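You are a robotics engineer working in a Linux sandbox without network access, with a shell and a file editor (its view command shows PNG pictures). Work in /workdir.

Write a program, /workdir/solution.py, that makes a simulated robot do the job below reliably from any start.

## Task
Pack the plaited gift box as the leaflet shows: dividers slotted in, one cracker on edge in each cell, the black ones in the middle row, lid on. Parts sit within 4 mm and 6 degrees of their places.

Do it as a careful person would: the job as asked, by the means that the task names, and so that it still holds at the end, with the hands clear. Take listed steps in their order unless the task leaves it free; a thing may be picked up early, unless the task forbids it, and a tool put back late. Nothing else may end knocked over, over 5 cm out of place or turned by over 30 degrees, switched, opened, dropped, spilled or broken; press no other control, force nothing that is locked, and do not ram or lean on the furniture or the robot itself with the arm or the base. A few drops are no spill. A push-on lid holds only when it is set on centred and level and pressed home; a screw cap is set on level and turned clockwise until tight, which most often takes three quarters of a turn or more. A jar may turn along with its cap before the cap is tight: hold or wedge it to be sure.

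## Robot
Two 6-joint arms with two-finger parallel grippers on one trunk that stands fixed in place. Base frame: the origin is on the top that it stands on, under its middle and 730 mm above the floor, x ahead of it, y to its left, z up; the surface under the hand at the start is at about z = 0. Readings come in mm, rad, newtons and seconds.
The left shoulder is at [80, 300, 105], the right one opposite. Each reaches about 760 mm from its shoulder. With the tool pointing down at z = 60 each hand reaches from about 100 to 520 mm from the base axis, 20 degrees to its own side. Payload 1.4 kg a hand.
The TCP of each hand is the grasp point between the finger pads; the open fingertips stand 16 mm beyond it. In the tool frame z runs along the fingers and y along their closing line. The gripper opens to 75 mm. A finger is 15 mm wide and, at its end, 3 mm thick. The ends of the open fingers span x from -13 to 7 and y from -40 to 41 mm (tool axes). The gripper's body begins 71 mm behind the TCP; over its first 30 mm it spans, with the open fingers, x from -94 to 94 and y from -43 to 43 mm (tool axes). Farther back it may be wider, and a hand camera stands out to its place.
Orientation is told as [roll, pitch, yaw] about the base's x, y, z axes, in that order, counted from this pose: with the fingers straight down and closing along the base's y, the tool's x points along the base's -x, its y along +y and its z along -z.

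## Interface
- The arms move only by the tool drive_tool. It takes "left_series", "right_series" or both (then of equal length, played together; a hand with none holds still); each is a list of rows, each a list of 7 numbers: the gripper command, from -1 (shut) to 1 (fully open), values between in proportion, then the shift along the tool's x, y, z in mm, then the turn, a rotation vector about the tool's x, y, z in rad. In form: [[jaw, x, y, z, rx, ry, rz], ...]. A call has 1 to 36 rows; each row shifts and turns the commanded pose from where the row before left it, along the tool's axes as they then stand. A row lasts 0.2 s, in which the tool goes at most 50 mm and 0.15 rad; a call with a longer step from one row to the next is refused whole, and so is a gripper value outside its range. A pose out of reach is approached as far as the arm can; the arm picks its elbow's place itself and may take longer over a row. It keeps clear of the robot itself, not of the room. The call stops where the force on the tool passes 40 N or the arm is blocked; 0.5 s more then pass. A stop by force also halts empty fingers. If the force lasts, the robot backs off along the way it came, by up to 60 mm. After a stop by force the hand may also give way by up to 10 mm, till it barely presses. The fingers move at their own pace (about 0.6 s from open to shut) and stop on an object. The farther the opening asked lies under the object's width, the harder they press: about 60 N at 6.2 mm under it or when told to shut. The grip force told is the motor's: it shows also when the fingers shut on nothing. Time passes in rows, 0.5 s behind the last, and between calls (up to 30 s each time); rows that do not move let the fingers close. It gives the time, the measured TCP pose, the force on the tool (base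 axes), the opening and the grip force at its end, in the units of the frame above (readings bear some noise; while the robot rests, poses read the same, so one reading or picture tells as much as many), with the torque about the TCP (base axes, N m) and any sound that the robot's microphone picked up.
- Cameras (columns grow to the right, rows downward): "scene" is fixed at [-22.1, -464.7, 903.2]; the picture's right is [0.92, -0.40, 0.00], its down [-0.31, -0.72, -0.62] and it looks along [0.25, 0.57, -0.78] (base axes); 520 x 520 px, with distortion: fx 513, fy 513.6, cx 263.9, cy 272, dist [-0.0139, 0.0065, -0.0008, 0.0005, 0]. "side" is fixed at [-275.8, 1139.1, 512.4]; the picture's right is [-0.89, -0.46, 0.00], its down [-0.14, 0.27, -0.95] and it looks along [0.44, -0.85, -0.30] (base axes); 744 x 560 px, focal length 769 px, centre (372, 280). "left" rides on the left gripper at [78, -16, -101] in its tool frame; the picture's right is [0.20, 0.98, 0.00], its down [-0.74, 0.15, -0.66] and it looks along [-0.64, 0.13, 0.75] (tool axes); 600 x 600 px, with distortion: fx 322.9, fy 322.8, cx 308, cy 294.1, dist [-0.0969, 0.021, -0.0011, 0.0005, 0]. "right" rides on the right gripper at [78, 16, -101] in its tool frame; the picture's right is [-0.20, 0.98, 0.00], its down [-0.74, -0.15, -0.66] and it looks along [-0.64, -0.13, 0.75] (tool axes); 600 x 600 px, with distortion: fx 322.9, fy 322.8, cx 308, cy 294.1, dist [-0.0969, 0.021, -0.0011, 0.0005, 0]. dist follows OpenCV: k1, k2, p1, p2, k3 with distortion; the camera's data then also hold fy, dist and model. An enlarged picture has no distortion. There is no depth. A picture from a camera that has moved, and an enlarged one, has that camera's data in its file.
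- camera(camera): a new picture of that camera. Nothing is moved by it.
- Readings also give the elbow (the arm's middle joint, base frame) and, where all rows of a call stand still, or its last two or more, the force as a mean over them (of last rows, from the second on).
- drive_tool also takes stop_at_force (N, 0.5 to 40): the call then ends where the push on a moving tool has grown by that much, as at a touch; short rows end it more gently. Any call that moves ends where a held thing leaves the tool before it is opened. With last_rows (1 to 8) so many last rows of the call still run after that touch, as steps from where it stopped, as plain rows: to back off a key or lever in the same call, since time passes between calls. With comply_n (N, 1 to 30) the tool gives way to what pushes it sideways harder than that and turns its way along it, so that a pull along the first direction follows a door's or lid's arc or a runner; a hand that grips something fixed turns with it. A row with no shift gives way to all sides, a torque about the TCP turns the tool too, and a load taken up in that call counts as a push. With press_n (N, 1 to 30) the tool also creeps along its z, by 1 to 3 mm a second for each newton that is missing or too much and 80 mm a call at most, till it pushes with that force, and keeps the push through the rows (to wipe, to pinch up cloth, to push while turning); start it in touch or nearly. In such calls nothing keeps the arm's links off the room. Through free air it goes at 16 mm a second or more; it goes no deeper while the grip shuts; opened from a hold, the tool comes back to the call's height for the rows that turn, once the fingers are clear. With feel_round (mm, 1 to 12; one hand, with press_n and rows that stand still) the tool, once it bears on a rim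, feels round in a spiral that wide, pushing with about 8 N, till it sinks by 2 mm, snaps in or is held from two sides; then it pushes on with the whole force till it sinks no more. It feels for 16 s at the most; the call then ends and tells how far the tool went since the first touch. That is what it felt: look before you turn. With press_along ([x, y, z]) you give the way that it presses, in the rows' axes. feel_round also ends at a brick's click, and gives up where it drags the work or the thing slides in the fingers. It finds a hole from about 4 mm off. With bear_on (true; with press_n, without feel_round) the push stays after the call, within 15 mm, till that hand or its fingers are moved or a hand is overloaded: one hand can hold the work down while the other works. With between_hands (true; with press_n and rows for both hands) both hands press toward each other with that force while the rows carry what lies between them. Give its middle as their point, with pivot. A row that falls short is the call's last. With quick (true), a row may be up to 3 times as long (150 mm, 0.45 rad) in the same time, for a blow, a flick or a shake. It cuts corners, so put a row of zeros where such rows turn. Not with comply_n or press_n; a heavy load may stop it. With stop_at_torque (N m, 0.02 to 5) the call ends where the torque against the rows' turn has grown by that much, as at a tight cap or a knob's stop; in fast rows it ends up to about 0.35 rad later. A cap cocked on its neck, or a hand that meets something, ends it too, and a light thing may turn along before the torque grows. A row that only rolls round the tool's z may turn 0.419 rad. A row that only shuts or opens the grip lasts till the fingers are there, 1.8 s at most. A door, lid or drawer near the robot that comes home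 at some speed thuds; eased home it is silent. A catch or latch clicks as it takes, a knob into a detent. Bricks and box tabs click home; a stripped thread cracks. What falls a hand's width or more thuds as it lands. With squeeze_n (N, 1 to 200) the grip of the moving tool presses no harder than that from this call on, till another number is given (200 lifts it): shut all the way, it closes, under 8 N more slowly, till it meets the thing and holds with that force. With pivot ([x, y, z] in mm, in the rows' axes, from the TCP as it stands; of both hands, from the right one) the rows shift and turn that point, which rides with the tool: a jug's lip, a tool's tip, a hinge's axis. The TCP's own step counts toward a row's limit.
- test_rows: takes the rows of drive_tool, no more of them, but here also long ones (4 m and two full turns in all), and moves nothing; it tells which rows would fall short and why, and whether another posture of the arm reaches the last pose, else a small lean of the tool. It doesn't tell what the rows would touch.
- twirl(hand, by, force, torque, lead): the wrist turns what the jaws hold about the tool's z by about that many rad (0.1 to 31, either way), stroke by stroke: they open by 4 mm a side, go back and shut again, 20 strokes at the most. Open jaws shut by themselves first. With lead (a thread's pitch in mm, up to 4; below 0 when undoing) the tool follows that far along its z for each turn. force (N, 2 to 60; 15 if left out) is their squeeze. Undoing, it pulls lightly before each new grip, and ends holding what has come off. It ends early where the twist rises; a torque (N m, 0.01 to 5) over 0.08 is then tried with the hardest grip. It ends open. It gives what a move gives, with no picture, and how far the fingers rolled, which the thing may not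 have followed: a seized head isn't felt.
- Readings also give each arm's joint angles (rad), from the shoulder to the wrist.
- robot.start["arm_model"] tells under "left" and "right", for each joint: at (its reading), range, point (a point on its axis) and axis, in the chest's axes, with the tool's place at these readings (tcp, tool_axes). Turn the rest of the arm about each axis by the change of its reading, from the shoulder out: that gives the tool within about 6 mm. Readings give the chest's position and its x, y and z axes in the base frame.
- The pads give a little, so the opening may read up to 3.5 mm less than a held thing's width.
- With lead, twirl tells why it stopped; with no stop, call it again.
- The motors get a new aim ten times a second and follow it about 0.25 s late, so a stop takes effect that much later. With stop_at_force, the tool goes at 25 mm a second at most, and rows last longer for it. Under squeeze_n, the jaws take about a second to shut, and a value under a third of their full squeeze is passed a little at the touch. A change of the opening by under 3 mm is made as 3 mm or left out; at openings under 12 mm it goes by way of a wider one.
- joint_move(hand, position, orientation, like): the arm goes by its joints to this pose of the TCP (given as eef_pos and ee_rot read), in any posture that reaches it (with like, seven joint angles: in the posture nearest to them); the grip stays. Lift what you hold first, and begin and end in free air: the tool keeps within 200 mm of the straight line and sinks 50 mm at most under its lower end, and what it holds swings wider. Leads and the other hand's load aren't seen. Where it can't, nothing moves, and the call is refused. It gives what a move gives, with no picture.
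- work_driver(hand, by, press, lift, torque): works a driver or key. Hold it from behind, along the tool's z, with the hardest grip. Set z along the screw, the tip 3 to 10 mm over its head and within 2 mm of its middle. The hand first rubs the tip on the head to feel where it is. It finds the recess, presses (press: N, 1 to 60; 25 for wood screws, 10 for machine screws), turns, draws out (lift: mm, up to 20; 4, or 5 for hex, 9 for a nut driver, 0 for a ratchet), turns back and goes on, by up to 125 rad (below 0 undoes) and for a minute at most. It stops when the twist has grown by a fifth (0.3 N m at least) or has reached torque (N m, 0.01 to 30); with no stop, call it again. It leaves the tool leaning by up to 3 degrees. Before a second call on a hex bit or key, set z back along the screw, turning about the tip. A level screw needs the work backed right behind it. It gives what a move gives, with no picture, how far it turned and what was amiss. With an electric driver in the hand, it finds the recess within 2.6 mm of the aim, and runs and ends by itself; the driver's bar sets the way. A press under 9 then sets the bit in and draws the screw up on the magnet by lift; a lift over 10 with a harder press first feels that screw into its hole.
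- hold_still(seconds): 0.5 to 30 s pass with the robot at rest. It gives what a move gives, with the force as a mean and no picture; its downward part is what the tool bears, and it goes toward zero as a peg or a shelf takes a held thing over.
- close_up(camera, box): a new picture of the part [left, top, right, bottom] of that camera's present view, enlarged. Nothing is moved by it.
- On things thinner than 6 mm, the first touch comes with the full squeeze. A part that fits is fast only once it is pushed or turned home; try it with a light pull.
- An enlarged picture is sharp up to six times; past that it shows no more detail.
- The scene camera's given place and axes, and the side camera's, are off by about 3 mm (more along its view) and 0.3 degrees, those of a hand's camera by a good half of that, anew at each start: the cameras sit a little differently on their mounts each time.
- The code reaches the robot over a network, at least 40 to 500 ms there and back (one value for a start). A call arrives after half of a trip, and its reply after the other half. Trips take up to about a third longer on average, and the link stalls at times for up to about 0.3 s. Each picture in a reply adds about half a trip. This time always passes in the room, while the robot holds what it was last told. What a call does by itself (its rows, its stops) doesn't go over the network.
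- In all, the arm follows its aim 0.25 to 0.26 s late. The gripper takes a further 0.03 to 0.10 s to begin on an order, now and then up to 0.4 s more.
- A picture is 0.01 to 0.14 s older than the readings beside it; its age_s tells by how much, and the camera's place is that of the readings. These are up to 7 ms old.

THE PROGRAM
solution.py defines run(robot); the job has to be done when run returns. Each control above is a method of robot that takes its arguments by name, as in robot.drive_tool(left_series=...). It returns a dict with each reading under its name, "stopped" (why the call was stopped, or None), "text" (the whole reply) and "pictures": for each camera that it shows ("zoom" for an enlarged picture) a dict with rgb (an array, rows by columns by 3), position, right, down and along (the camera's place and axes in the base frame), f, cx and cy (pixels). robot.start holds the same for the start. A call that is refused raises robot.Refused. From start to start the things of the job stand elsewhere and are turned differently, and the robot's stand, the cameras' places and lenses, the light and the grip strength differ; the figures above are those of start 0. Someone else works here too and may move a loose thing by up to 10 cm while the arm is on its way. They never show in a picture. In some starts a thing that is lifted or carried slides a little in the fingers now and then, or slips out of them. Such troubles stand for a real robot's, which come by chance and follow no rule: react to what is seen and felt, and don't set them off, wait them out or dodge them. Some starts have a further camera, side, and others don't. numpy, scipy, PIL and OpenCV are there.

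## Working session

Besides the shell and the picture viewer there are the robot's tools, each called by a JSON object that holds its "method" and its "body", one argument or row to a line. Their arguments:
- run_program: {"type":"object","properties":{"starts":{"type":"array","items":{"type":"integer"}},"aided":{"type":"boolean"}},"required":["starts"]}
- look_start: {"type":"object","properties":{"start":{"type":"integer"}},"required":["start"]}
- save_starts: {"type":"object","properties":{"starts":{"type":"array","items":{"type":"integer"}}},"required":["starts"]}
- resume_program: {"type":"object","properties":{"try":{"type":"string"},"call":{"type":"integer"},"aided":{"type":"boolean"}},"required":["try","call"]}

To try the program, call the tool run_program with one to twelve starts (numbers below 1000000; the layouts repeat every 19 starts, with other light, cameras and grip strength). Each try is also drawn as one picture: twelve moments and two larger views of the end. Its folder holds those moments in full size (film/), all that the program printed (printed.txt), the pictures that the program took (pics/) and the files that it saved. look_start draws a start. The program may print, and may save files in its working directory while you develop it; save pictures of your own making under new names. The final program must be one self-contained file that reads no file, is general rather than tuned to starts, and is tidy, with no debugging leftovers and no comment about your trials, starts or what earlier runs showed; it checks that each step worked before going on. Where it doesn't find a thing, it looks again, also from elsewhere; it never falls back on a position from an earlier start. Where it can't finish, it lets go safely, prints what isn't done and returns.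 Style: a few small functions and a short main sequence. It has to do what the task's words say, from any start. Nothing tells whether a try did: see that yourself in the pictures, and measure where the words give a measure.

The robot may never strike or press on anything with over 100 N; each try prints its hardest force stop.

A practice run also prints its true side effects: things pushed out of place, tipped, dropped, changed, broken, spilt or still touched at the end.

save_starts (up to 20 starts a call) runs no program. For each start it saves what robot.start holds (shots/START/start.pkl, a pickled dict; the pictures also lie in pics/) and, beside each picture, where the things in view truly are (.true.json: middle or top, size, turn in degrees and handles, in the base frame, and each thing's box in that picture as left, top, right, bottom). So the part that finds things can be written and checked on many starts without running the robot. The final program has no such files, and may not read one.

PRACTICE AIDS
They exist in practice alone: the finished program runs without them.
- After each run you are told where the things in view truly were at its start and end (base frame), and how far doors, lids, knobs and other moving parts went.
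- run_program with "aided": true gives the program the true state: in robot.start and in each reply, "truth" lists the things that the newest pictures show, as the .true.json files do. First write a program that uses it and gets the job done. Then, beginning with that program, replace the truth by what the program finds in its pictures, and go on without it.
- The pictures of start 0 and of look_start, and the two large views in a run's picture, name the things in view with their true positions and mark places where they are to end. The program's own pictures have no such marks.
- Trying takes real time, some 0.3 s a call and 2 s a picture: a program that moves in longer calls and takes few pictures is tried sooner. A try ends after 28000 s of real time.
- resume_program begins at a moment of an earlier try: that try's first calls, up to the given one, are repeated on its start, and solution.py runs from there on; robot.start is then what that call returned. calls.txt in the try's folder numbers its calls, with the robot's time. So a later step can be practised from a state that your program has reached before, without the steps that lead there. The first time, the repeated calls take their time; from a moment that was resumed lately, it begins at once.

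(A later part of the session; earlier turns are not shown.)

```bash
cd /workdir/dev; cat build.sh; wc -l p*.py dbg.py x_*.py; cat p1_geom.py p2_models.py
```

```text
#!/bin/bash
cd /workdir/dev
if [ "$1" = clean ]; then cat p1_geom.py p2_models.py p3_vision.py p4_arm.py p5_plan.py p6_job.py | grep -v '^ *note(\|^ *scene_shot(' > ../solution.py
else cat p1_geom.py p2_models.py p3_vision.py p4_arm.py p5_plan.py dbg.py p6_job.py "$@" > ../solution.py; fi
python3 -m py_compile ../solution.py && wc -l ../solution.py
   73 p1_geom.py
  128 p2_models.py
  185 p3_vision.py
  195 p4_arm.py
   81 p5_plan.py
  210 p6_job.py
    3 patch1.py
  109 dbg.py
   24 x_collect.py
   63 x_loc.py
   16 x_pinch.py
 1087 total
"""Packs the plaited gift box: long dividers, short divider, black, yellow and pink crackers, lid.

Every thing has a small model of coloured convex parts. The scene camera finds the things; the hand
camera fits the same models before each grip and while a part is lowered, because the arm's own
readings are too rough for the slots. Lengths are in mm, angles in rad, poses are 4 x 4 matrices.
"""
import collections
import itertools

import cv2
import numpy as np
from scipy.ndimage import gaussian_filter1d
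from scipy.spatial import ConvexHull
from scipy.spatial.transform import Rotation

inv = np.linalg.inv
norm = np.linalg.norm


class Trouble(Exception):
    """A step did not work out."""


class Lost(Trouble):
    """The thing given as its argument is not where it was last seen."""


class Slipped(Trouble):
    """The part has left the fingers."""


# ---------------------------------------------------------------- poses

def frame(shift=(0, 0, 0), turn=(0, 0, 0)):
    pose = np.eye(4)
    pose[:3, :3] = cv2.Rodrigues(np.array(turn, float))[0]
    pose[:3, 3] = shift
    return pose


def upright(shift, yaw):
    return frame(shift, (0, 0, yaw))


def above(pose, height):
    return frame((0, 0, height)) @ pose


def turn_of(pose):
    return Rotation.from_matrix(pose[:3, :3]).as_rotvec()


def yaw_of(pose):
    return np.arctan2(pose[1, 0], pose[0, 0])


def levelled(pose, height=0.0):
    return upright((*pose[:2, 3], height), yaw_of(pose))


def mapped(pose, points):
    return np.asarray(points, float) @ pose[:3, :3].T + pose[:3, 3]


def gap(pose, other, points):
    """How far these points of a thing at pose lie from those at the other pose, at most."""
    return norm(mapped(pose, points) - mapped(other, points), axis=1).max()


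HALF_TURN = upright((0, 0, 0), np.pi)
DOWN = frame(turn=(0, np.pi, 0))


# ---------------------------------------------------------------- models of the things

# Colours are log(red / green), log(green / blue) and a quarter of log(green).
COLOUR = {name: np.array(value) for name, value in dict(
    table=(0.25, 0.22, 1.12), straw=(0.14, 0.42, 1.28), red=(0.85, 0.20, 1.02), cream=(0.05, 0.11, 1.30),
    brown=(0.42, 0.45, 1.18), oak=(0.30, 0.36, 1.13), black=(0.35, 0.03, 0.95), yellow=(0.15, 0.55, 1.30),
    pink=(0.50, 0.12, 1.25), grey=(0.02, 0.0, 1.03), dark=(0.25, 0.22, 0.9), shade=(0.30, 0.30, 0.85)).items()}


class Shape:
    """Convex parts with their colours, and points along their edges and round their red tiles."""

    def __init__(self, parts, tiles=()):
        self.corners = np.vstack([corners for corners, _ in parts])
        self.parts, edges = [], []
        for corners, colour in parts:
            hull = ConvexHull(corners)
            planes = hull.equations.round(5) + 0.0
            self.parts.append((np.unique(planes, axis=0).astype(np.float32), COLOUR[colour]))
            edges += [(*corners[np.intersect1d(hull.simplices[i], hull.simplices[j])], np.zeros(3))
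                      for i, row in enumerate(hull.neighbors) for j in row
                      if j > i and planes[i, :3] @ planes[j, :3] < 0.99]
        edges += [(tile[i - 1], tile[i], (tile[i - 2] - tile[i - 1]) / 2) for tile in tiles for i in range(4)]
        marks = []
        for a, b, inward in edges:
            count = max(3, int(norm(b - a) / 3))
            marks += [(a + (b - a) * (i + 0.5) / count, (b - a) / norm(b - a), inward) for i in range(count)]
        self.points, self.tangents, self.inward = np.array(marks).transpose(1, 0, 2)


class Thing:
    """A thing at its present pose. Its holder is what it stands in, or the thing itself."""

    def __init__(self, name, shape, pose):
        self.name, self.shape, self.pose, self.holder = name, shape, pose, self

    def corners(self):
        return mapped(self.pose, self.shape.corners)


def cuboid(x, y, z):
    return np.array(list(itertools.product(x, y, z)), float)


def slab(a, b, z):
    return cuboid((-a, a), (-b, b), z)


def walls(a, b, thick, z):
    return [wall for s in (-1, 1) for wall in (cuboid((-a, a), (s * b, s * (b - thick)), z),
                                               cuboid((s * a, s * (a - thick)), (-b, b), z))]


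def plate(outline, half=1.5):
    return np.array([(x, y, z) for x, z in outline for y in (-half, half)], float)


def painted(colour, solids):
    return [(solid, colour) for solid in solids]


def red_tiles(corner, across, up, columns, rows, phase=1):
    """The whole red tiles of a twill panel: the third strip from each side; on walls only the level ones."""
    spans = [(i, j, 2, 1) for j in (2, rows - 3) for i in range(columns - 1) if (i - j) % 4 == phase]
    if rows > 8:
        spans = [span for span in spans if 2 < span[0] < columns - 4]
        spans += [(i, j, 1, 2) for i in (2, columns - 3) for j in range(3, rows - 4) if (i - j + 1) % 4 == phase]
    steps = np.array([np.divide(across, columns), np.divide(up, rows)])
    return [corner + np.array([(i, j), (i + w, j), (i + w, j + h), (i, j + h)]) @ steps for i, j, w, h in spans]


def wall_tiles(a, b, thick, z, columns, inside=False):
    """Red tiles on the outer or the inner faces of four walls."""
    x, y, up = (thick - a, thick - b, z[1] - z[0]) if inside else (a, b, z[1] - z[0])
    return [tile for s in (-1, 1) for tile in
            red_tiles((-a * s, -y * s, z[0]), (2 * a * s, 0, 0), (0, 0, up), columns[0], 8)
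            + red_tiles((-x * s, (b - thick) * s, z[0]), (0, 2 * (thick - b) * s, 0), (0, 0, up), columns[1], 8)]


FLOOR, LEDGE, RIM, RADIUS = 9.5, 41.0, 58.0, 33.5
JIG = Shape(painted('oak', [slab(104.5, 76, (0, 6))] + [stop * (s, s, 1) for s in (-1, 1) for stop in (
    cuboid((-59, 59), (56, 75.5), (6, 18)), cuboid((84, 103), (-39.5, 39.5), (6, 18)))]))
BOX = Shape(painted('straw', walls(83, 55, 4, (6, RIM)) + walls(88, 60, 5, (LEDGE - 6, LEDGE)) + [slab(82, 54, (6, FLOOR))]),
            red_tiles((-83, -55, FLOOR), (166, 0, 0), (0, 110, 0), 28, 18, phase=3)
            + wall_tiles(83.25, 55.25, 4.25, (FLOOR, 57.3), (28, 17)) + wall_tiles(83, 55, 4, (FLOOR, 57.3), (28, 17), inside=True))
LID = Shape(painted('straw', [slab(87, 59, (0, 47)), slab(38.5, 8, (59, 71))]
                    + [cuboid((22 * s, 34 * s), (-6, 6), (47, 59)) for s in (-1, 1)]),
            red_tiles((-87, -59, 47.25), (174, 0, 0), (0, 118, 0), 29, 20) + wall_tiles(87.25, 59.25, 3.25, (-0.5, 43.5), (29, 19)))
LONG = Shape(painted('cream', [plate([(2, 0), (75, 0), (78, 3), (78, 41), (75, 44), (5, 44), (2, 40)]) * (s, 1, 1)
                               for s in (-1, 1)] + [slab(2, 1.5, (0, 22))]))
SHORT = Shape(painted('brown', [plate([(-50, 22), (50, 22), (50, 41), (47, 44), (-47, 44), (-50, 41)]),
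                                slab(15.5, 1.5, (0, 22))]
                      + [plate([(19.5, 0), (47, 0), (50, 3), (50, 22), (19.5, 22)]) * (s, 1, 1) for s in (-1, 1)]))
BLOCK = Shape(painted('oak', [cuboid((-50, 50), y, (0, 16.2)) * (1, s, 1) for y in ((2, 36), (40, 55)) for s in (-1, 1)])
              + painted('shade', [slab(49, 2, (0, 14)) + (0, y, 0) for y in (-38, 0, 38)]))
STAND = Shape(painted('straw', walls(39.8, 72, 3.9, (0, 34.3)) + [slab(39, 70, (0, 5))]
                      + [slab(39, 1.5, (0, 34.3)) + (0, y, 0) for y in (-42, -14, 14, 42)]))
CIRCLE = np.array([(np.cos(a), np.sin(a)) for a in np.arange(0.5, 12) * np.pi / 6])
CRACKER = {colour: Shape([(np.vstack([plate(33 * CIRCLE, 6), plate(29 * CIRCLE, 10.5)]), colour)]) for colour in ('black', 'yellow', 'pink')}
DIVIDERS = ('long', 'short')

# What is sought on the table: how many of it, and the ways in which it may be filled.
SOUGHT = {
    'block': (1, [[('block', BLOCK, 0, 0), ('short', SHORT, -38, 5), ('long', LONG, 0, 5), ('long', LONG, 38, 5)]]),
    'stand': (2, [[('stand', STAND, 0, 0)] + [(colour, CRACKER[colour], y, 5 + RADIUS) for colour, y in zip(CRACKER, places)]
                  for places in ((-56, 0, 56), (0, 56, -56), (-56, 56, 0))]),
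    'box': (1, [[('box', BOX, 0, 0), ('jig', JIG, 0, 0)]]),
    'lid': (1, [[('lid', LID, 0, 0)]])}

# The leaflet's steps: a part's name and its place in the box, whose y points away from the robot.
STEPS = ([('long', frame((0, y, FLOOR))) for y in (17.5, -17.5)] + [('short', upright((0, 0, FLOOR), np.pi / 2))]
         + [(colour, frame((x, y, FLOOR + RADIUS))) for colour, y in (('black', 0), ('yellow', 35), ('pink', -35))
            for x in (-40.25, 40.25)] + [('lid', frame((0, 0, LEDGE)))])

# How a part is handled: where the fingertips go (x, z), their least and greatest tilt, its width, the opening beyond
# its width to let go, and the height over its place at which it begins to enter.
Handling = collections.namedtuple('Handling', 'tips tilts width slack entry')
HANDLING = {'long': Handling((-8, 27), (-0.1, 0.5), 3, 10, 49), 'short': Handling((0, 33), (-0.1, 0.35), 3, 10, 48),
            'lid': Handling((0, 55), (-0.1, 0.6), 16, 14, RIM - LEDGE),
            **dict.fromkeys(CRACKER, Handling((0, 16), (-0.35, 0.6), 23, 4, 44))}

# The lid goes on with one corner first: its height, how far it stands out at that corner, and its share of the slant.
LID_WAY = [(height, 1.5, 1) for height in (52, 45, 39, 34, 29, 25, 22)] + [
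    (20.5, 0.3, 1), (19, -0.5, 1), (15, -0.5, 1), (11, -0.3, 0.6), (8, 0, 0.2), (5, 0, 0)]
# Where a part is tried again, along and across its place, when it does not go in.
OFFSETS = [(0, 0), (0, 0), (2, 0), (-2, 0), (1, 1.5), (-1, -1.5), (-1, 1.5), (1, -1.5), (3.5, 0), (-3.5, 0)]
```

```bash
cd /workdir/dev; cat p3_vision.py p4_arm.py
```

```text
# ---------------------------------------------------------------- seeing

def camera_pose(picture):
    pose = frame(picture['position'])
    pose[:3, :3] = Rotation.from_matrix(np.c_[picture['right'], picture['down'], picture['along']]).as_matrix()
    return pose


class View:
    """A picture in the colours of COLOUR, its camera, and a mask of what the robot hides."""

    def __init__(self, picture):
        self.pose = camera_pose(picture)
        self.lens = np.array([[picture['f'], 0, picture['cx'] - 0.5],
                              [0, picture.get('fy', picture['f']), picture['cy'] - 0.5], [0, 0, 1]])
        logs = np.log(cv2.GaussianBlur(picture['rgb'].astype(np.float32), (0, 0), 0.7) + 6)
        self.colours = logs @ np.float32([[1, 0, 0], [-1, 1, 0.25], [0, -1, 0]])
        self.clear = np.ones(logs.shape[:2], np.uint8)

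    def pixels(self, points):
        seen = (points - self.pose[:3, 3]) @ (self.pose[:3, :3] @ self.lens.T)
        return seen[..., :2] / np.maximum(seen[..., 2:], 1.0)

    def rays(self, pixels):
        return np.c_[pixels, np.ones(len(pixels))] @ inv(self.lens).T @ self.pose[:3, :3].T

    def hide(self, solids):
        for corners in solids:
            cv2.fillConvexPoly(self.clear, cv2.convexHull(self.pixels(corners).clip(-9e3, 9e3).astype(np.int32)), 0)

    def shows(self, pixels):
        return pick(self.clear, pixels, cv2.INTER_NEAREST, cv2.BORDER_CONSTANT) > 0


def pick(image, pixels, blend=cv2.INTER_LINEAR, border=cv2.BORDER_REPLICATE):
    grid = pixels.astype(np.float32).reshape(len(pixels), -1, 2)
    return cv2.remap(image, grid, None, blend, borderMode=border).reshape(pixels.shape[:-1] + image.shape[2:])


def cast(view, things, pixels):
    """Depth and colour that the models give at these pixels."""
    rays = view.rays(pixels)
    depth = np.full(len(rays), np.inf, np.float32)
    colour = np.tile(COLOUR['table'], (len(rays), 1))
    for thing in things:
        axes = thing.pose[:3, :3]
        eye, local = (view.pose[:3, 3] - thing.pose[:3, 3]) @ axes, (rays @ axes).T.astype(np.float32)
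        for planes, paint in thing.shape.parts:
            slope = planes[:, :3] @ local + np.float32(1e-9)
            cross = -(planes[:, :3] @ eye + planes[:, 3]).astype(np.float32)[:, None] / slope
            entries = np.where(slope < 0, cross, 0)
            entry = entries.max(0)
            hit = np.flatnonzero((entry > 0) & (entry < np.where(slope > 0, cross, np.inf).min(0)) & (entry < depth))
            depth[hit], colour[hit] = entry[hit], paint
            colour[hit, 2] += 0.1 * (planes[entries[:, hit].argmax(0), :3] @ axes[2] - 1)
    return depth, colour


def visible_edges(view, group, others):
    """Edge points of the group that should show: place, pixel, tangent, normal and the colour step across."""
    points = np.vstack([mapped(thing.pose, thing.shape.points) for thing in group])
    tangents = np.vstack([thing.shape.tangents @ thing.pose[:3, :3].T for thing in group])
    inward = np.vstack([thing.shape.inward @ thing.pose[:3, :3].T for thing in group])
    pixels, things = view.pixels(points), [*group, *others]
    keep = view.shows(pixels)
    keep[keep] = cast(view, things, pixels[keep])[0] > (points[keep] - view.pose[:3, 3]) @ view.pose[:3, 2] - 1
    points, pixels, inward = points[keep], pixels[keep], inward[keep]
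    along = view.pixels(points + tangents[keep]) - pixels
    normal = along[:, ::-1] * (1, -1) / (norm(along, axis=1, keepdims=True) + 1e-9)
    step = cast(view, things, pixels + 1.2 * normal)[1] - cast(view, things, pixels - 1.2 * normal)[1]
    side = ((view.pixels(points + inward) - pixels) * normal).sum(1, keepdims=True)
    step = np.where(inward.any(1, keepdims=True), np.sign(side) * (abs(side) > 1) * (COLOUR['red'] - COLOUR['straw']), step)
    keep = norm(step, axis=1) > 0.05
    return points[keep], pixels[keep], along[keep], normal[keep], step[keep]


def edge_profiles(view, pixels, along, normal, step, reach):
    """Across each edge point: offsets, the size of the expected colour step there, and how like it that is."""
    offsets = np.arange(-reach - 1, reach + 1.1, 0.5)
    line = pixels[:, None] + normal[:, None] * offsets[:, None]
    colours = sum(pick(view.colours, line + shift * along[:, None]) for shift in (-0.7, 0, 0.7)) / 3
    change, size = colours[:, 4:] - colours[:, :-4], norm(step, axis=1, keepdims=True)
    strength = np.einsum('nkc,nc->nk', change, step / size).clip(0)
    likeness = np.tanh(2 * strength / np.maximum(size, 0.15)) * strength ** 2 / ((change ** 2).sum(2) + 1e-5)
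    return offsets[2:-2], strength, likeness * view.shows(line[:, 2:-2])


def search_edges(offsets, likeness, gain, done, blurs):
    """The best of many small pose changes, each drawn toward the edges near it."""
    rows, squares = np.arange(len(gain)), np.einsum('ni,nj->nij', gain, gain).reshape(-1, 36)
    trials = np.random.default_rng(0).normal(size=(2000, 6)) * 0.8
    for blur, count in zip(blurs, (50, 20, 8)):
        mass = gaussian_filter1d(likeness, 2 * blur, axis=1, mode='constant') + 1e-6
        middle = gaussian_filter1d(likeness * offsets, 2 * blur, axis=1, mode='constant') / mass
        for _ in range(12):
            index = np.rint((trials @ gain.T - offsets[0]) * 2).astype(int).clip(0, len(offsets) - 1)
            index = index[np.argsort(-mass[rows, index].sum(1))[:count]]
            weight, hold = mass[rows, index] / mass[rows, index].mean(1, keepdims=True), 4 * blur ** 2
            trials = np.linalg.solve((weight @ squares).reshape(-1, 6, 6) + hold * np.eye(6),
                                     ((weight * middle[rows, index]) @ gain - hold * done)[..., None])[..., 0]
    return trials[0]


def settle_edges(offsets, strength, likeness, gain, done):
    """The pose change that lays the edge points on the nearest peaks, by robust least squares."""
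    before, here, after = strength[:, :-2], strength[:, 1:-1], strength[:, 2:]
    peak = (here >= after) & (here > before)
    places = offsets[1:-1] + 0.25 * peak * (after - before) / np.maximum(2 * here - after - before, 1e-6)
    change, rows = np.zeros(6), np.arange(len(gain))
    for width in np.repeat(np.geomspace(offsets[-1] / 2, 0.7, 4), 3):
        weights = (likeness[:, 1:-1] * peak / (1 + ((places - (gain @ change)[:, None]) / width) ** 2)) ** 2
        best = weights.argmax(1)
        weighted = gain * weights[rows, best, None]
        change = np.linalg.solve(weighted.T @ gain + np.eye(6), places[rows, best] @ weighted - done)
    return change


def moved(group, motion):
    return [Thing(thing.name, thing.shape, motion @ thing.pose) for thing in group]


def fit(view, group, others, pivot, spread, tries=1, blur=1.5):
    """Lays the group's edges on the picture. Returns the motion that does so and a score from 0 to 1.

    spread is how far the group may be off, as shifts and turns along the axes of pivot.
    """
    def motion(amount):
        return pivot @ frame(*(amount * spread).reshape(2, 3)) @ inv(pivot)

    def refine(done):
        for stage in range(4):
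            now = motion(done)
            points, pixels, along, normal, step = visible_edges(view, moved(group, now), others)
            if len(points) < 12:
                return 0.0, done
            gain = np.array([((view.pixels(mapped(motion(done + nudge) @ inv(now), points)) - pixels) * normal).sum(1)
                             for nudge in 0.01 * np.eye(6)]).T / 0.01
            reach = round(np.clip(2.5 * np.percentile(norm(gain, axis=1), 80), 6, 90) if stage == 0 else blur * (5 - stage))
            offsets, strength, likeness = edge_profiles(view, pixels, along, normal, step, reach)
            weight = np.minimum(norm(step, axis=1, keepdims=True) / 0.25, 1)
            likeness = likeness * weight
            change = (search_edges(offsets, likeness, gain, done, blur * np.array([3.3, 2, 1])) if stage == 0
                      else settle_edges(offsets, strength, likeness, gain, done))
            done = done + change
        return (likeness * (abs(offsets - (gain @ change)[:, None]) <= blur / 2)).max(1).sum() / weight.sum(), done

    starts = np.random.default_rng(1).normal(size=(tries, 6)) * 0.7 * np.sign(np.arange(tries))[:, None]
    score, done = max(map(refine, starts), key=lambda result: result[0] - 0.001 * result[1] @ result[1])
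    return motion(done), score


def resemblance(view, soft, group, others=(), shifts=np.zeros((1, 3))):
    """For each shift of the group, how like its colours the softened picture is there, from -1 to 1."""
    outline = view.pixels(np.vstack([thing.corners() for thing in group]))
    middle, half = (outline.max(0) + outline.min(0)) / 2, np.ptp(outline, axis=0) * 0.55
    pixels = middle + half * ((np.arange(220)[:, None] * (0.7549, 0.5698) + 0.5) % 1 * 2 - 1)
    rays, eye = view.rays(pixels), view.pose[:3, 3]
    depth, colour = cast(view, [*group, *others], pixels)
    points = eye + rays * np.minimum(depth, eye[2] / np.maximum(-rays[:, 2], 0.1))[:, None]
    spots = view.pixels(points + shifts[:, None])
    shown = view.shows(spots)[..., None].astype(np.float32)
    seen, model = (shown * (values - (shown * values).sum(1, keepdims=True) / (shown.sum(1, keepdims=True) + 1e-3))
                   for values in (pick(soft, spots), colour.astype(np.float32)))
    return 2 * (seen * model).sum((1, 2)) / ((seen ** 2 + model ** 2 + 0.05 * (1 - shown)).sum((1, 2)) + 1e-3)


def scan(view, group, centres, others=()):
    """Seeks an upright group within 100 mm of the centres. Returns its likeliest places as (score, group)."""
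    distance = norm(np.mean(centres, axis=0) - view.pose[:3, 3])
    soft = cv2.GaussianBlur(view.colours, (0, 0), 3.5 * view.lens[0, 0] / distance)
    shifts, guesses, tried, found = cuboid(np.arange(-96, 97, 12), np.arange(-96, 97, 12), [0]), [], [], []
    for centre, yaw in itertools.product(centres, np.arange(24) * np.pi / 12):
        pose = upright(centre, yaw)
        scores = resemblance(view, soft, moved(group, pose @ inv(group[0].pose)), shifts=shifts)
        guesses.append((scores.max(), frame(shifts[scores.argmax()]) @ pose))
    for _, pose in sorted(guesses, key=lambda guess: -guess[0]):
        if len(tried) < 16 and all(norm((pose - other)[:2] * (60, 60, 0, 1)) > 35 for other in tried):
            tried.append(pose)
            guess = moved(group, pose @ inv(group[0].pose))
            motion, score = fit(view, guess, others, pose, np.array([8, 8, 1, 0.004, 0.004, 0.14]), tries=2)
            guess = moved(guess, levelled(motion @ pose) @ inv(pose))
            found.append((score + resemblance(view, soft, guess, others)[0] / 4, guess))
    return found


# ---------------------------------------------------------------- arms

JOINT_RANGE = np.array([(-2.5, -1.53, 0.3, -1.53, 0.04, -2.05), (2.5, 2.05, 3.05, 1.53, 3.10, 2.05)])
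UPPER_ARM, FOREARM, ELBOW_BEND, WRIST, TOOL_REACH = 264.0, 252.3, 1.811, 74.0, np.array([-44, 0, -166.3])
FINGER_CUTS = [cuboid((-7.6, 4.9), (0.4, 3.2), [16]), cuboid((-31.3, 4.9), (1.7, 8), [-10.7]),
               cuboid((-52.9, 5.4), (2.8, 17.6), [-35]), cuboid((-90, 10), (0, 28), [-62])]
PALM = cuboid((-100, 16), (-62, 62), (-130, -60))
HAND_POINTS = np.vstack([cuboid((-95, -44, 12), (-45, 0, 45), (-65, -110)), cuboid((45, 90), (-16, 16), [-105]), [(0, 0, 0)]])
FINGERTIPS = cuboid((-8, 5), (-20, 20), [16])
POSTS = np.vstack([cuboid([60], (-300, 300), (20, 60, 100)), cuboid([-10], [0], range(0, 300, 40))])
TRAVEL_HEIGHT, EASELS = 95, 550
FOLDED, STRETCHED = (-0.4, 2.0, 0.4, np.pi / 2, 0), (0.7, 1.0, 0.3, np.pi / 2, 0)


class Arm:
    """One arm. Its poses are true ones: the readings plus the error that its camera last measured."""

    def __init__(self, robot, side):
        self.robot, self.side, self.base = robot, side, np.array([60, 300 if side == 'left' else -300, 105.0])
        self.read(robot.start)
        self.mount = self.given_mount = inv(self.reading) @ camera_pose(robot.start['pictures'][side])
        self.error, self.jaw, self.parked, self.hold, self.mount_errors = np.eye(4), 1.0, False, None, []

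    def read(self, reply):
        turn = Rotation.from_euler('xyz', reply[self.side + '_ee_rot']).as_rotvec()
        self.reading = frame(reply[self.side + '_eef_pos'], turn) @ DOWN
        self.opening, self.squeeze = reply[self.side + '_opening'], reply[self.side + '_grasp_force']
        note(self, reply=reply)

    def corrected(self, pose, error):
        return frame(pose[:3, 3]) @ error @ frame(-pose[:3, 3]) @ pose

    def pose(self):
        return self.corrected(self.reading, self.error)

    def to_reading(self, pose):
        return self.corrected(pose, frame(-self.error[:3, 3], -turn_of(self.error)))

    def correct(self, motion):
        """Takes note that the hand truly is at motion @ pose."""
        true, read = motion @ self.pose(), self.reading
        self.error = frame(true[:3, 3] - read[:3, 3], turn_of(true @ inv(read)))

    def grips(self):
        """Whether something is between the fingers; a slack grip is read a second time."""
        if self.opening > 0.8 and self.squeeze < 0.8:
            self.read(self.robot.hold_still(seconds=1.5))
            note('SLACK', self.opening, self.squeeze)
        return self.opening > 0.8 and self.squeeze > 0.8

    def links(self, q):
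        """Poses of the shoulder, elbow, wrist and tool at these joint angles."""
        shoulder = upright(self.base, q[0]) @ frame((20, 0, 0), (0, q[1], 0))
        elbow = shoulder @ frame((0, 0, UPPER_ARM), (0, q[2] - ELBOW_BEND, 0))
        wrist = elbow @ frame((FOREARM, 0, 0), (0, q[3] + ELBOW_BEND - np.pi, 0))
        roll = wrist @ frame((0, 0, -WRIST), (q[4] - np.pi / 2, 0, 0)) @ upright((0, 0, 0), q[5])
        return shoulder, elbow, wrist, roll @ frame(TOOL_REACH) @ DOWN

    def joints(self, reading):
        """Joint angles for a reading; beyond its reach the elbow comes out straight, outside its range."""
        centre = mapped(reading, TOOL_REACH) - self.base
        swivel = np.arctan2(centre[1], centre[0])
        axes = upright((0, 0, 0), -swivel) @ reading @ DOWN
        pitch = np.arctan2(axes[0, 2], axes[2, 2])
        out, up = norm(centre[:2]) - 20 + WRIST * np.sin(pitch), centre[2] + WRIST * np.cos(pitch)
        span = np.hypot(out, up)
        a, b = (np.arccos(np.clip((p * p + span * span - r * r) / (2 * p * span), -1, 1))
                for p, r in ((UPPER_ARM, FOREARM), (FOREARM, UPPER_ARM)))
        shoulder, elbow = np.arctan2(out, up) - a, a + b + ELBOW_BEND - np.pi / 2
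        return np.array([swivel, shoulder, elbow, pitch + np.pi - shoulder - elbow,
                         np.arccos(np.clip(axes[1, 2], -1, 1)), np.arctan2(axes[1, 0], axes[1, 1])])

    def margin(self, pose):
        """How far the joints stay from their ends at this pose, and the hand from the robot's own parts."""
        reading = self.to_reading(pose)
        q = self.joints(reading)
        upper_arm = np.linspace(*(link[:3, 3] for link in self.links(q)[:2]), 8)
        distance = norm(mapped(reading, HAND_POINTS)[:, None] - np.vstack([POSTS, upper_arm]), axis=2).min()
        return min((q - JOINT_RANGE[0]).min(), (JOINT_RANGE[1] - q).min(), (distance - 65) / 150)

    def aloft(self, pose, load):
        """The pose with its load at travel height, leant outward as far as the wrist needs for that."""
        x, y = pose[:2, 3] - self.base[:2]
        poses = [self.corrected(pose, frame(turn=np.array([y, -x, 0]) * lean / np.hypot(x, y))) for lean in np.arange(0, 0.8, 0.05)]
        poses = [above(leant, max(0, TRAVEL_HEIGHT - mapped(leant, load)[:, 2].min())) for leant in poses]
        return max(poses, key=lambda high: min(self.margin(high), 0.06))

    def fingers(self):
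        return [(np.vstack(cuts) + (0, self.opening / 2, 0)) * (1, side, 1)
                for cuts in zip(FINGER_CUTS, FINGER_CUTS[1:]) for side in (-1, 1)]

    def hand_solids(self):
        return [mapped(self.pose(), solid + grown) for solid in (*self.fingers(), PALM) for grown in ((1, -1.5, 1), (1, 1.5, 1))]

    def arm_solids(self):
        spots = [self.base - (0, 0, 70)] + [link[:3, 3] for link in self.links(self.joints(self.reading))]
        spots[-1] = mapped(self.reading, (-44, 0, -90))
        cube = slab(36, 36, (-36, 36))
        return [np.vstack([a + cube, b + cube]) for a, b in zip(spots, spots[1:])] + self.hand_solids()

    def drive(self, rows, **options):
        """Plays rows of shifts and turns; tells whether they ran through."""
        rows = [[self.jaw, *map(float, row)] for row in rows]
        for first in range(0, len(rows), 36):
            reply = self.robot.drive_tool(**{self.side + '_series': rows[first:first + 36]}, **options)
            self.read(reply)
            if self.hold is not None and not self.grips():
                self.hold = None
                raise Slipped
            if reply['stopped']:
                return False
        return True

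    def follow(self, readings, stride, **options):
        rows, last = [], self.reading
        for reading in readings:
            change, last = inv(last) @ reading, reading
            shift, turn = change[:3, 3], turn_of(change)
            count = int(max(norm(shift) / stride, norm(turn) / 0.13)) + 1
            rows += [np.r_[shift @ frame(turn=turn * i / count)[:3, :3], turn] / count for i in range(count)]
        return self.drive(rows, **options)

    def line(self, pose, stride=12, **options):
        return self.follow([self.to_reading(pose)], stride, **options)

    def shift(self, way, stride=4):
        """Moves the hand's aim by this much, wherever the hand has got to."""
        return self.line(frame(way) @ self.pose(), stride)

    def press(self, force, seconds, **options):
        """Creeps straight down till the hand bears on something with this force."""
        return self.drive(np.zeros((round(5 * seconds), 6)), press_n=force, press_along=list(-self.pose()[2, :3]), **options)

    def arc(self, *postures):
        """Readings along the way through these postures, with all joints turning evenly."""
        return [self.links(start + (end - start) * share)[-1] for start, end in zip(postures, postures[1:])
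                for share in np.linspace(0, 1, int(abs(end - start).max() / 0.09) + 2)[1:]]

    def travel(self, pose, load=FINGERTIPS):
        """Goes up and, clear of all things, to a place over this pose."""
        high = self.to_reading(self.aloft(self.pose(), load))
        start, end = self.joints(high), self.joints(self.to_reading(self.aloft(pose, load)))
        stops = [np.r_[start[0], FOLDED], np.r_[end[0], FOLDED]] if self.parked else []
        self.parked = False
        return self.follow([high, *self.arc(start, *stops, end)], 40)

    def park(self):
        """Folds the arm, turns it outward and stretches it there, out of the way and out of view."""
        if not self.parked:
            high = self.to_reading(self.aloft(self.pose(), FINGERTIPS))
            start, swivel = self.joints(high), 2.4 * np.sign(self.base[1])
            self.follow([high, *self.arc(start, np.r_[start[0], FOLDED], np.r_[swivel, FOLDED], np.r_[swivel, STRETCHED])], 45)
            self.parked = True

    def set_jaws(self, width):
        self.jaw = float(np.clip(width / 37.5 - 1, -1, 1))
        self.drive(np.zeros((1, 6)))

    def pinch(self, width):
        """Shuts lightly on a brittle thing, in the fingers' shortest strokes: asked for a little less, they go just 3 mm."""
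        self.set_jaws(width + 8.1)
        for _ in range(3):
            self.set_jaws(self.opening - 2.4)

    def look(self, points=None):
        """A view from the hand camera, enlarged round the given points."""
        box = (0, 0, 600, 600)
        if points is not None:
            lens = self.robot.start['pictures'][self.side]
            seen = mapped(inv(self.pose() @ self.mount), points)
            pixels = (seen[:, :2] / np.maximum(seen[:, 2:], 1) * lens['f'] + (lens['cx'], lens['cy'])).clip(0, 600)
            half = np.clip(np.ptp(pixels, axis=0).max() / 2 + 20, 100, 300)
            middle = ((pixels.min(0) + pixels.max(0)) / 2).clip(half, 600 - half)
            box = (*(middle - half), *(middle + half))
        view = View(self.robot.close_up(camera=self.side, box=[int(edge) for edge in box])['pictures']['zoom'])
        self.reading = view.pose @ inv(self.given_mount)
        if self.hold is None:
            self.find_fingers(view)
        view.pose = self.pose() @ self.mount
        view.hide(self.hand_solids())
        return view

    def find_fingers(self, view):
        """Learns from the empty fingers in the view how the camera truly sits on the hand."""
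        view.pose = self.given_mount
        for colour in ('grey', 'dark'):
            fingers = Thing('fingers', Shape(painted(colour, self.fingers()[:4])), np.eye(4))
            motion, score = fit(view, [fingers], [], np.eye(4), np.array([2, 2, 2, 0.002, 0.002, 0.002]), tries=3, blur=2.5)
            self.mount_errors.append((score, *motion[:3, 3]))
        errors = np.array(self.mount_errors)
        self.mount = frame(-np.median(errors[errors[:, 0] >= 0.7 * errors[:, 0].max(), 1:], axis=0)) @ self.given_mount
```

```bash
cd /workdir/dev; cat p5_plan.py p6_job.py
```

```text
# ---------------------------------------------------------------- the job

ROUGH, FINE = np.array([8, 8, 8, 0.04, 0.04, 0.04]), np.array([3, 3, 3, 0.015, 0.015, 0.015])
IN_JIG = np.array([1.5, 1.5, 0.2, 0.002, 0.002, 0.01])
IN_HOLDER = np.array([2.5, 0.7, 0.2, 0.01, 0.002, 0.005])
IN_HAND = np.array([2, 0.8, 2, 0.002, 0.02, 0.002])
LEAST_SCORE = {'box': 0.2, 'lid': 0.3, 'block': 0.24, 'stand': 0.2}


def corners(group):
    return np.vstack([thing.corners() for thing in group])


def plan(arms, part, goal):
    """The arm, the hand's pose on the part and the part's way round in its place that leave the most room."""
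    handling, choices = HANDLING[part.name], []
    for arm, side, way, tilt in itertools.product(arms, (np.eye(4), HALF_TURN), (np.eye(4), HALF_TURN),
                                                  np.arange(*handling.tilts + np.array([0, 0.01]), 0.05)):
        grip = side @ frame((handling.tips[0], 0, handling.tips[1]), (0, -tilt, 0)) @ DOWN @ frame((1.5, 0, -16))
        poses = (part.pose, above(part.pose, 33), goal @ way, above(goal @ way, handling.entry + 20))
        room = min(arm.margin(pose @ grip) for pose in poses)
        choices.append((10 * min(room, 0.15) + room / 2 - abs(tilt - 0.2) - 0.1 * arm.parked, room, arm, grip, goal @ way))
    _, room, *choice = max(choices, key=lambda choice: choice[0])
    if room < -0.1:
        raise Trouble('it is out of reach')
    return choice


def lookout(arm, box):
    """A pose on the arm's own side of the box from which its camera sees two of its walls between the open fingers."""
    poses = [upright(box.pose[:3, 3], (turn - np.pi / 2) * np.sign(arm.base[1])) @ frame((-220, 0, height), (0, -tilt, 0)) @ DOWN
             for turn in (0.6, 0.45, -0.45, 0.3, -0.3, 0) for height, tilt in ((150, 0.6), (160, 0.4), (130, 0.7))]
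    return max(poses, key=lambda pose: min(arm.margin(pose), 0.1))


def viewpoints(arm, spot, distance):
    """Three poses from which the hand's camera sees a spot, from sides as unlike as the arm can reach."""
    poses = [upright(spot, yaw) @ frame(turn=(roll, pitch, 0)) @ DOWN @ frame((0, 0, -distance))
             for yaw in np.arange(12) * np.pi / 6 for roll in (-0.45, 0, 0.45) for pitch in (-0.6, -0.3, 0, 0.3)]
    rooms = np.array([min(arm.margin(pose), 0.08, (EASELS - mapped(pose, HAND_POINTS)[:, 0].max()) / 150) for pose in poses])
    poses = [pose for pose, room in zip(poses, rooms) if room >= np.sort(rooms)[-6]]
    eyes = np.array([(pose @ arm.mount)[:3, 3] for pose in poses])
    chosen = [eyes[:, 2].argmax()]
    for _ in range(2):
        chosen.append(norm(eyes[:, None] - eyes[chosen], axis=2).min(1).argmax())
    return [poses[index] for index in chosen]


def descent(part, goal, eye):
    """The poses through which a part is steered down: till it has entered its place, a cracker to the floor."""
    if part.name == 'lid':
        x, y = np.sign(mapped(inv(goal), eye.pose()[:3, 3])[:2])
        return [goal @ frame((x * out, y * out, height), (-0.075 * y * slant, 0.05 * x * slant, 0)) for height, out, slant in LID_WAY]
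    heights = HANDLING[part.name].entry + np.array([28, 21, 15, 10, 6, 2, -2, -6, -10])
    return [above(goal, height) for height in (*heights, *((27, 20, 14, 9, 4, 0) if part.name in CRACKER else ()))]


def whole_view(robot, arms, camera):
    """A fixed camera's view, put together from its four enlarged quarters."""
    rows, columns = (size // 2 for size in robot.start['pictures'][camera]['rgb'].shape[:2])
    quarters = [[robot.close_up(camera=camera, box=[x, y, x + columns, y + rows])['pictures']['zoom']
                 for x in (0, columns)] for y in (0, rows)]
    view = View({**quarters[0][0], 'rgb': np.vstack([np.hstack([part['rgb'] for part in row]) for row in quarters])})
    view.hide([solid for arm in arms for solid in arm.arm_solids()])
    return view


def outlooks(robot, arms):
    """Views of the table, one after the other, from ever other places."""
    for arm in arms:
        arm.park()
    yield whole_view(robot, arms, 'scene')
    if 'side' in robot.start['pictures']:
        yield whole_view(robot, arms, 'side')
    for arm in arms:
        for turn in (-np.pi / 2, np.pi / 2):
            arm.travel(upright((300, arm.base[1], 210), turn) @ frame(turn=(0, -0.4, 0)) @ DOWN)
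            yield arm.look()
        arm.park()


class Packer:
    """Knows where the things are and moves them."""

    def __init__(self, robot):
        self.robot, self.arms = robot, [Arm(robot, 'left'), Arm(robot, 'right')]
        self.things, self.box, self.packed = [], None, []

    def family(self, holder):
        return [thing for thing in self.things if thing.holder is holder]

    def rest(self, group):
        return [thing for thing in self.things if thing not in group]

    def missing(self):
        return [name for name, (count, _) in SOUGHT.items() for _ in range(count - sum(t.name == name for t in self.things))]

    def survey(self):
        """Finds the block, the stands, the box and the lid."""
        for view in outlooks(self.robot, self.arms):
            centres = [centre for centre in cuboid((210, 410), range(-700, 701, 200), [0])
                       if view.shows(view.pixels(centre + slab(60, 60, [0]))).any()]
            for name in dict.fromkeys(self.missing()):
                view.hide([corners(self.family(thing)) for thing in self.things if thing.holder is thing])
                groups = [[Thing(*part[:2], frame((0, *part[2:]))) for part in parts] for parts in SOUGHT[name][1]]
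                for score, group in sorted((place for group in groups for place in scan(view, group, centres)), key=lambda place: -place[0]):
                    if score > 0.32 and name in self.missing() and all(norm((group[0].pose - t.pose)[:2, 3]) > 70 for t in self.things):
                        for thing in group:
                            thing.holder = group[0]
                        self.things += group
            if not self.missing():
                self.box = next(thing for thing in self.things if thing.name == 'box')
                return
        raise Trouble('not found: ' + ', '.join(self.missing()))

    def seek(self, holder):
        """Finds a holder that is no longer where it was."""
        group = self.family(holder)
        for view in outlooks(self.robot, self.arms):
            score, found = max(scan(view, group, holder.pose[:3, 3] + slab(70, 70, [0]), self.rest(group)), key=lambda place: place[0])
            if score > 0.32:
                for thing, there in zip(group, found):
                    thing.pose = there.pose
                return
        raise Trouble(f'the {holder.name} is not to be found')

    def sight(self, arm, holder, spread=FINE):
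        """Looks at a holder and its parts, and learns from that where the hand truly is."""
        group = self.family(holder)
        view = arm.look(None if spread is ROUGH else corners(group))
        view.hide([solid for other in self.arms if other is not arm for solid in other.hand_solids()])
        motion, score = fit(view, group, self.rest(group), frame(view.pose[:3, 3]), spread, tries=5 if spread is ROUGH else 2)
        if score < LEAST_SCORE[holder.name] * (1 if spread is ROUGH else 0.7):
            raise Lost(holder)
        arm.correct(inv(motion))
        view.pose = inv(motion) @ view.pose
        return view

    def match(self, view, part, pivot, spread):
        """The part's pose that fits the view best, and the score of that."""
        motion, score = fit(view, [part], self.rest([part]), pivot, spread, blur=3 if part.name in CRACKER else 1.5)
        return motion @ part.pose, score

    def pick(self, arm, part, grip):
        """Homes in on a part, grips it and draws it out."""
        handling = HANDLING[part.name]
        for other in self.arms:
            if other is not arm:
                other.park()
        arm.set_jaws(handling.width + 20)
        arm.travel(part.pose @ grip)
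        self.sight(arm, part.holder, ROUGH)
        for height in (34, 27, 21, 13, 6, 0):
            arm.line(above(part.pose @ grip, height))
            view = self.sight(arm, part.holder)
            if height == 21 and part.name in DIVIDERS:
                pose, score = self.match(view, part, part.pose, IN_HOLDER)
                part.pose = pose if score > 0.35 else part.pose
        for _ in range(3):
            off = inv(arm.pose()) @ part.pose @ grip
            if abs(off[1, 3]) < 0.9:
                break
            arm.shift(arm.pose()[:3, 1] * off[1, 3])
            self.sight(arm, part.holder)
        off = inv(arm.pose()) @ part.pose @ grip
        note('GRIP', perr(arm.pose(), part.pose @ grip), 'mount', (arm.given_mount - arm.mount)[:3, 3], len(arm.mount_errors))
        if norm(off[:3, 3]) > 4:
            raise Trouble('the hand does not get there')
        if part.name in CRACKER:
            arm.pinch(handling.width)
        else:
            arm.set_jaws(0)
        if not arm.grips():
            raise Trouble('the fingers shut on nothing')
        off = inv(arm.pose()) @ part.pose @ grip
        part.holder, arm.hold = None, frame(off[:3, 3] * (1, 0, 1), turn_of(off) * (0, 1, 0)) @ inv(grip)
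        arm.shift((0, 0, 35), stride=8)

    def watch(self, eye, arm, part, spread=FINE):
        """Looks at the box and at the part in the hand."""
        part.pose = arm.pose() @ arm.hold
        if eye is arm:
            view = self.sight(arm, self.box, spread)
        else:
            view = eye.look(corners([self.box, part]))
            view.hide(arm.hand_solids())
            view.pose = inv(fit(view, [self.box], self.rest([self.box]), self.box.pose, IN_JIG)[0]) @ view.pose
            arm.correct(fit(view, [part], self.rest([part]), arm.pose(), spread, tries=5 if spread is ROUGH else 2)[0])
        part.pose = arm.pose() @ arm.hold
        note('OPEN', compare(part, self.box))
        if part.name in DIVIDERS:
            pose, score = self.match(view, part, part.pose @ frame(inv(arm.hold)[:3, 3]), IN_HAND)
            if score > 0.25:
                if gap(pose, part.pose, part.shape.corners) > 4:
                    arm.hold = inv(arm.pose()) @ pose
                part.pose = pose

    def lower(self, eye, arm, part, goal, offset):
        """Lowers the part step by step, keeping it lined up; tells whether it has got home."""
        entry = HANDLING[part.name].entry
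        for aim in descent(part, goal, eye):
            height = aim[2, 3] - goal[2, 3]
            aim = aim @ frame((*offset, 0)) if height > entry - 15 else aim
            arm.line(aim @ inv(part.pose) @ arm.pose(), stride=5)
            self.watch(eye, arm, part)
            note('ERR', round(height), perr(part.pose, aim), compare(part, self.box))
            if 3 < height < entry and part.pose[2, 3] - aim[2, 3] > (3 if height > entry - 5 else 5):
                return False
        if part.name in CRACKER:
            return norm((part.pose - goal)[:2, 3]) < 1.5
        for height in np.linspace(height, -2, round(height / 8) + 2)[1:]:
            arm.shift((0, 0, min(0, height + goal[2, 3] - part.pose[2, 3])))
            self.watch(eye, arm, part)
            note('ERR', round(height), perr(part.pose, goal), compare(part, self.box))
            if part.pose[2, 3] - goal[2, 3] > max(height, 0) + 6:
                return False
        return True

    def place(self, arm, part, goal):
        """Carries a part over its place, lines it up, lowers it home and lets go."""
        handling, eye = HANDLING[part.name], arm
        if part.name == 'lid':
            eye = next(other for other in self.arms if other is not arm)
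            eye.set_jaws(75)
            eye.travel(lookout(eye, self.box))
            for spread in (ROUGH, FINE):
                self.sight(eye, self.box, spread)
        arm.travel(goal @ inv(arm.hold), np.vstack([FINGERTIPS, mapped(arm.hold, part.shape.corners)]))
        self.watch(eye, arm, part, ROUGH)
        for offset in OFFSETS:
            if self.lower(eye, arm, part, goal, offset):
                break
            note('AGAIN')
            arm.shift((0, 0, goal[2, 3] + handling.entry + 30 - part.pose[2, 3]), stride=6)
            self.watch(eye, arm, part)
        else:
            raise Trouble('it does not go in')
        arm.hold = None
        arm.set_jaws(handling.width + handling.slack)
        arm.shift((0, 0, 30), stride=6)
        part.pose, part.holder = goal, self.box
        pose, score = self.match(self.sight(eye, self.box), part, goal, np.array([2, 2, 2, 0.03, 0.01, 0.02]))
        note('AFTER', round(score, 2), perr(pose, goal), compare(Thing(part.name, part.shape, pose), self.box))

    def pack(self, name, place):
        goal = self.box.pose @ place
        part = min((thing for thing in self.things if thing.name == name and thing not in self.packed),
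                   key=lambda thing: norm(thing.pose[:2, 3] - goal[:2, 3]))
        for _ in range(3):
            arm, grip, way = plan(self.arms, part, goal)
            note('==', name, arm.side, grip[:3, 2], part.pose[:3, 3])
            try:
                self.pick(arm, part, grip)
            except Lost as lost:
                note('TROUBLE lost', lost.args[0].name)
                self.seek(lost.args[0])
                continue
            except Slipped:
                raise
            except Trouble as trouble:
                note('TROUBLE', repr(trouble))
                continue
            self.place(arm, part, way)
            self.packed.append(part)
            return
        raise Trouble('it could not be taken')


def run(robot):
    note((robot := Spy(robot)) and '')
    packer = Packer(robot)
    try:
        packer.survey()
        note([(t.name, t.pose[:2, 3], round(np.degrees(yaw_of(t.pose)))) for t in packer.things])
        for name, place in STEPS:
            try:
                packer.pack(name, place)
            except Trouble as trouble:
                arm = next(arm for arm in packer.arms if not arm.parked)
                print(name, repr(trouble)[:40], arm.pose()[:3, 3].round(), end='; ')
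                note('TROUBLE', name, repr(trouble))
                if not isinstance(trouble, Slipped):
                    break
                after_slip(packer, arm, name)
                break
    except Trouble as trouble:
        print('Not done:', repr(trouble))
    for arm in packer.arms:
        arm.hold = None
        arm.park()
    scene_shot(robot, 'end', packer.box.pose[:3, 3] + (0, 0, 40))
```

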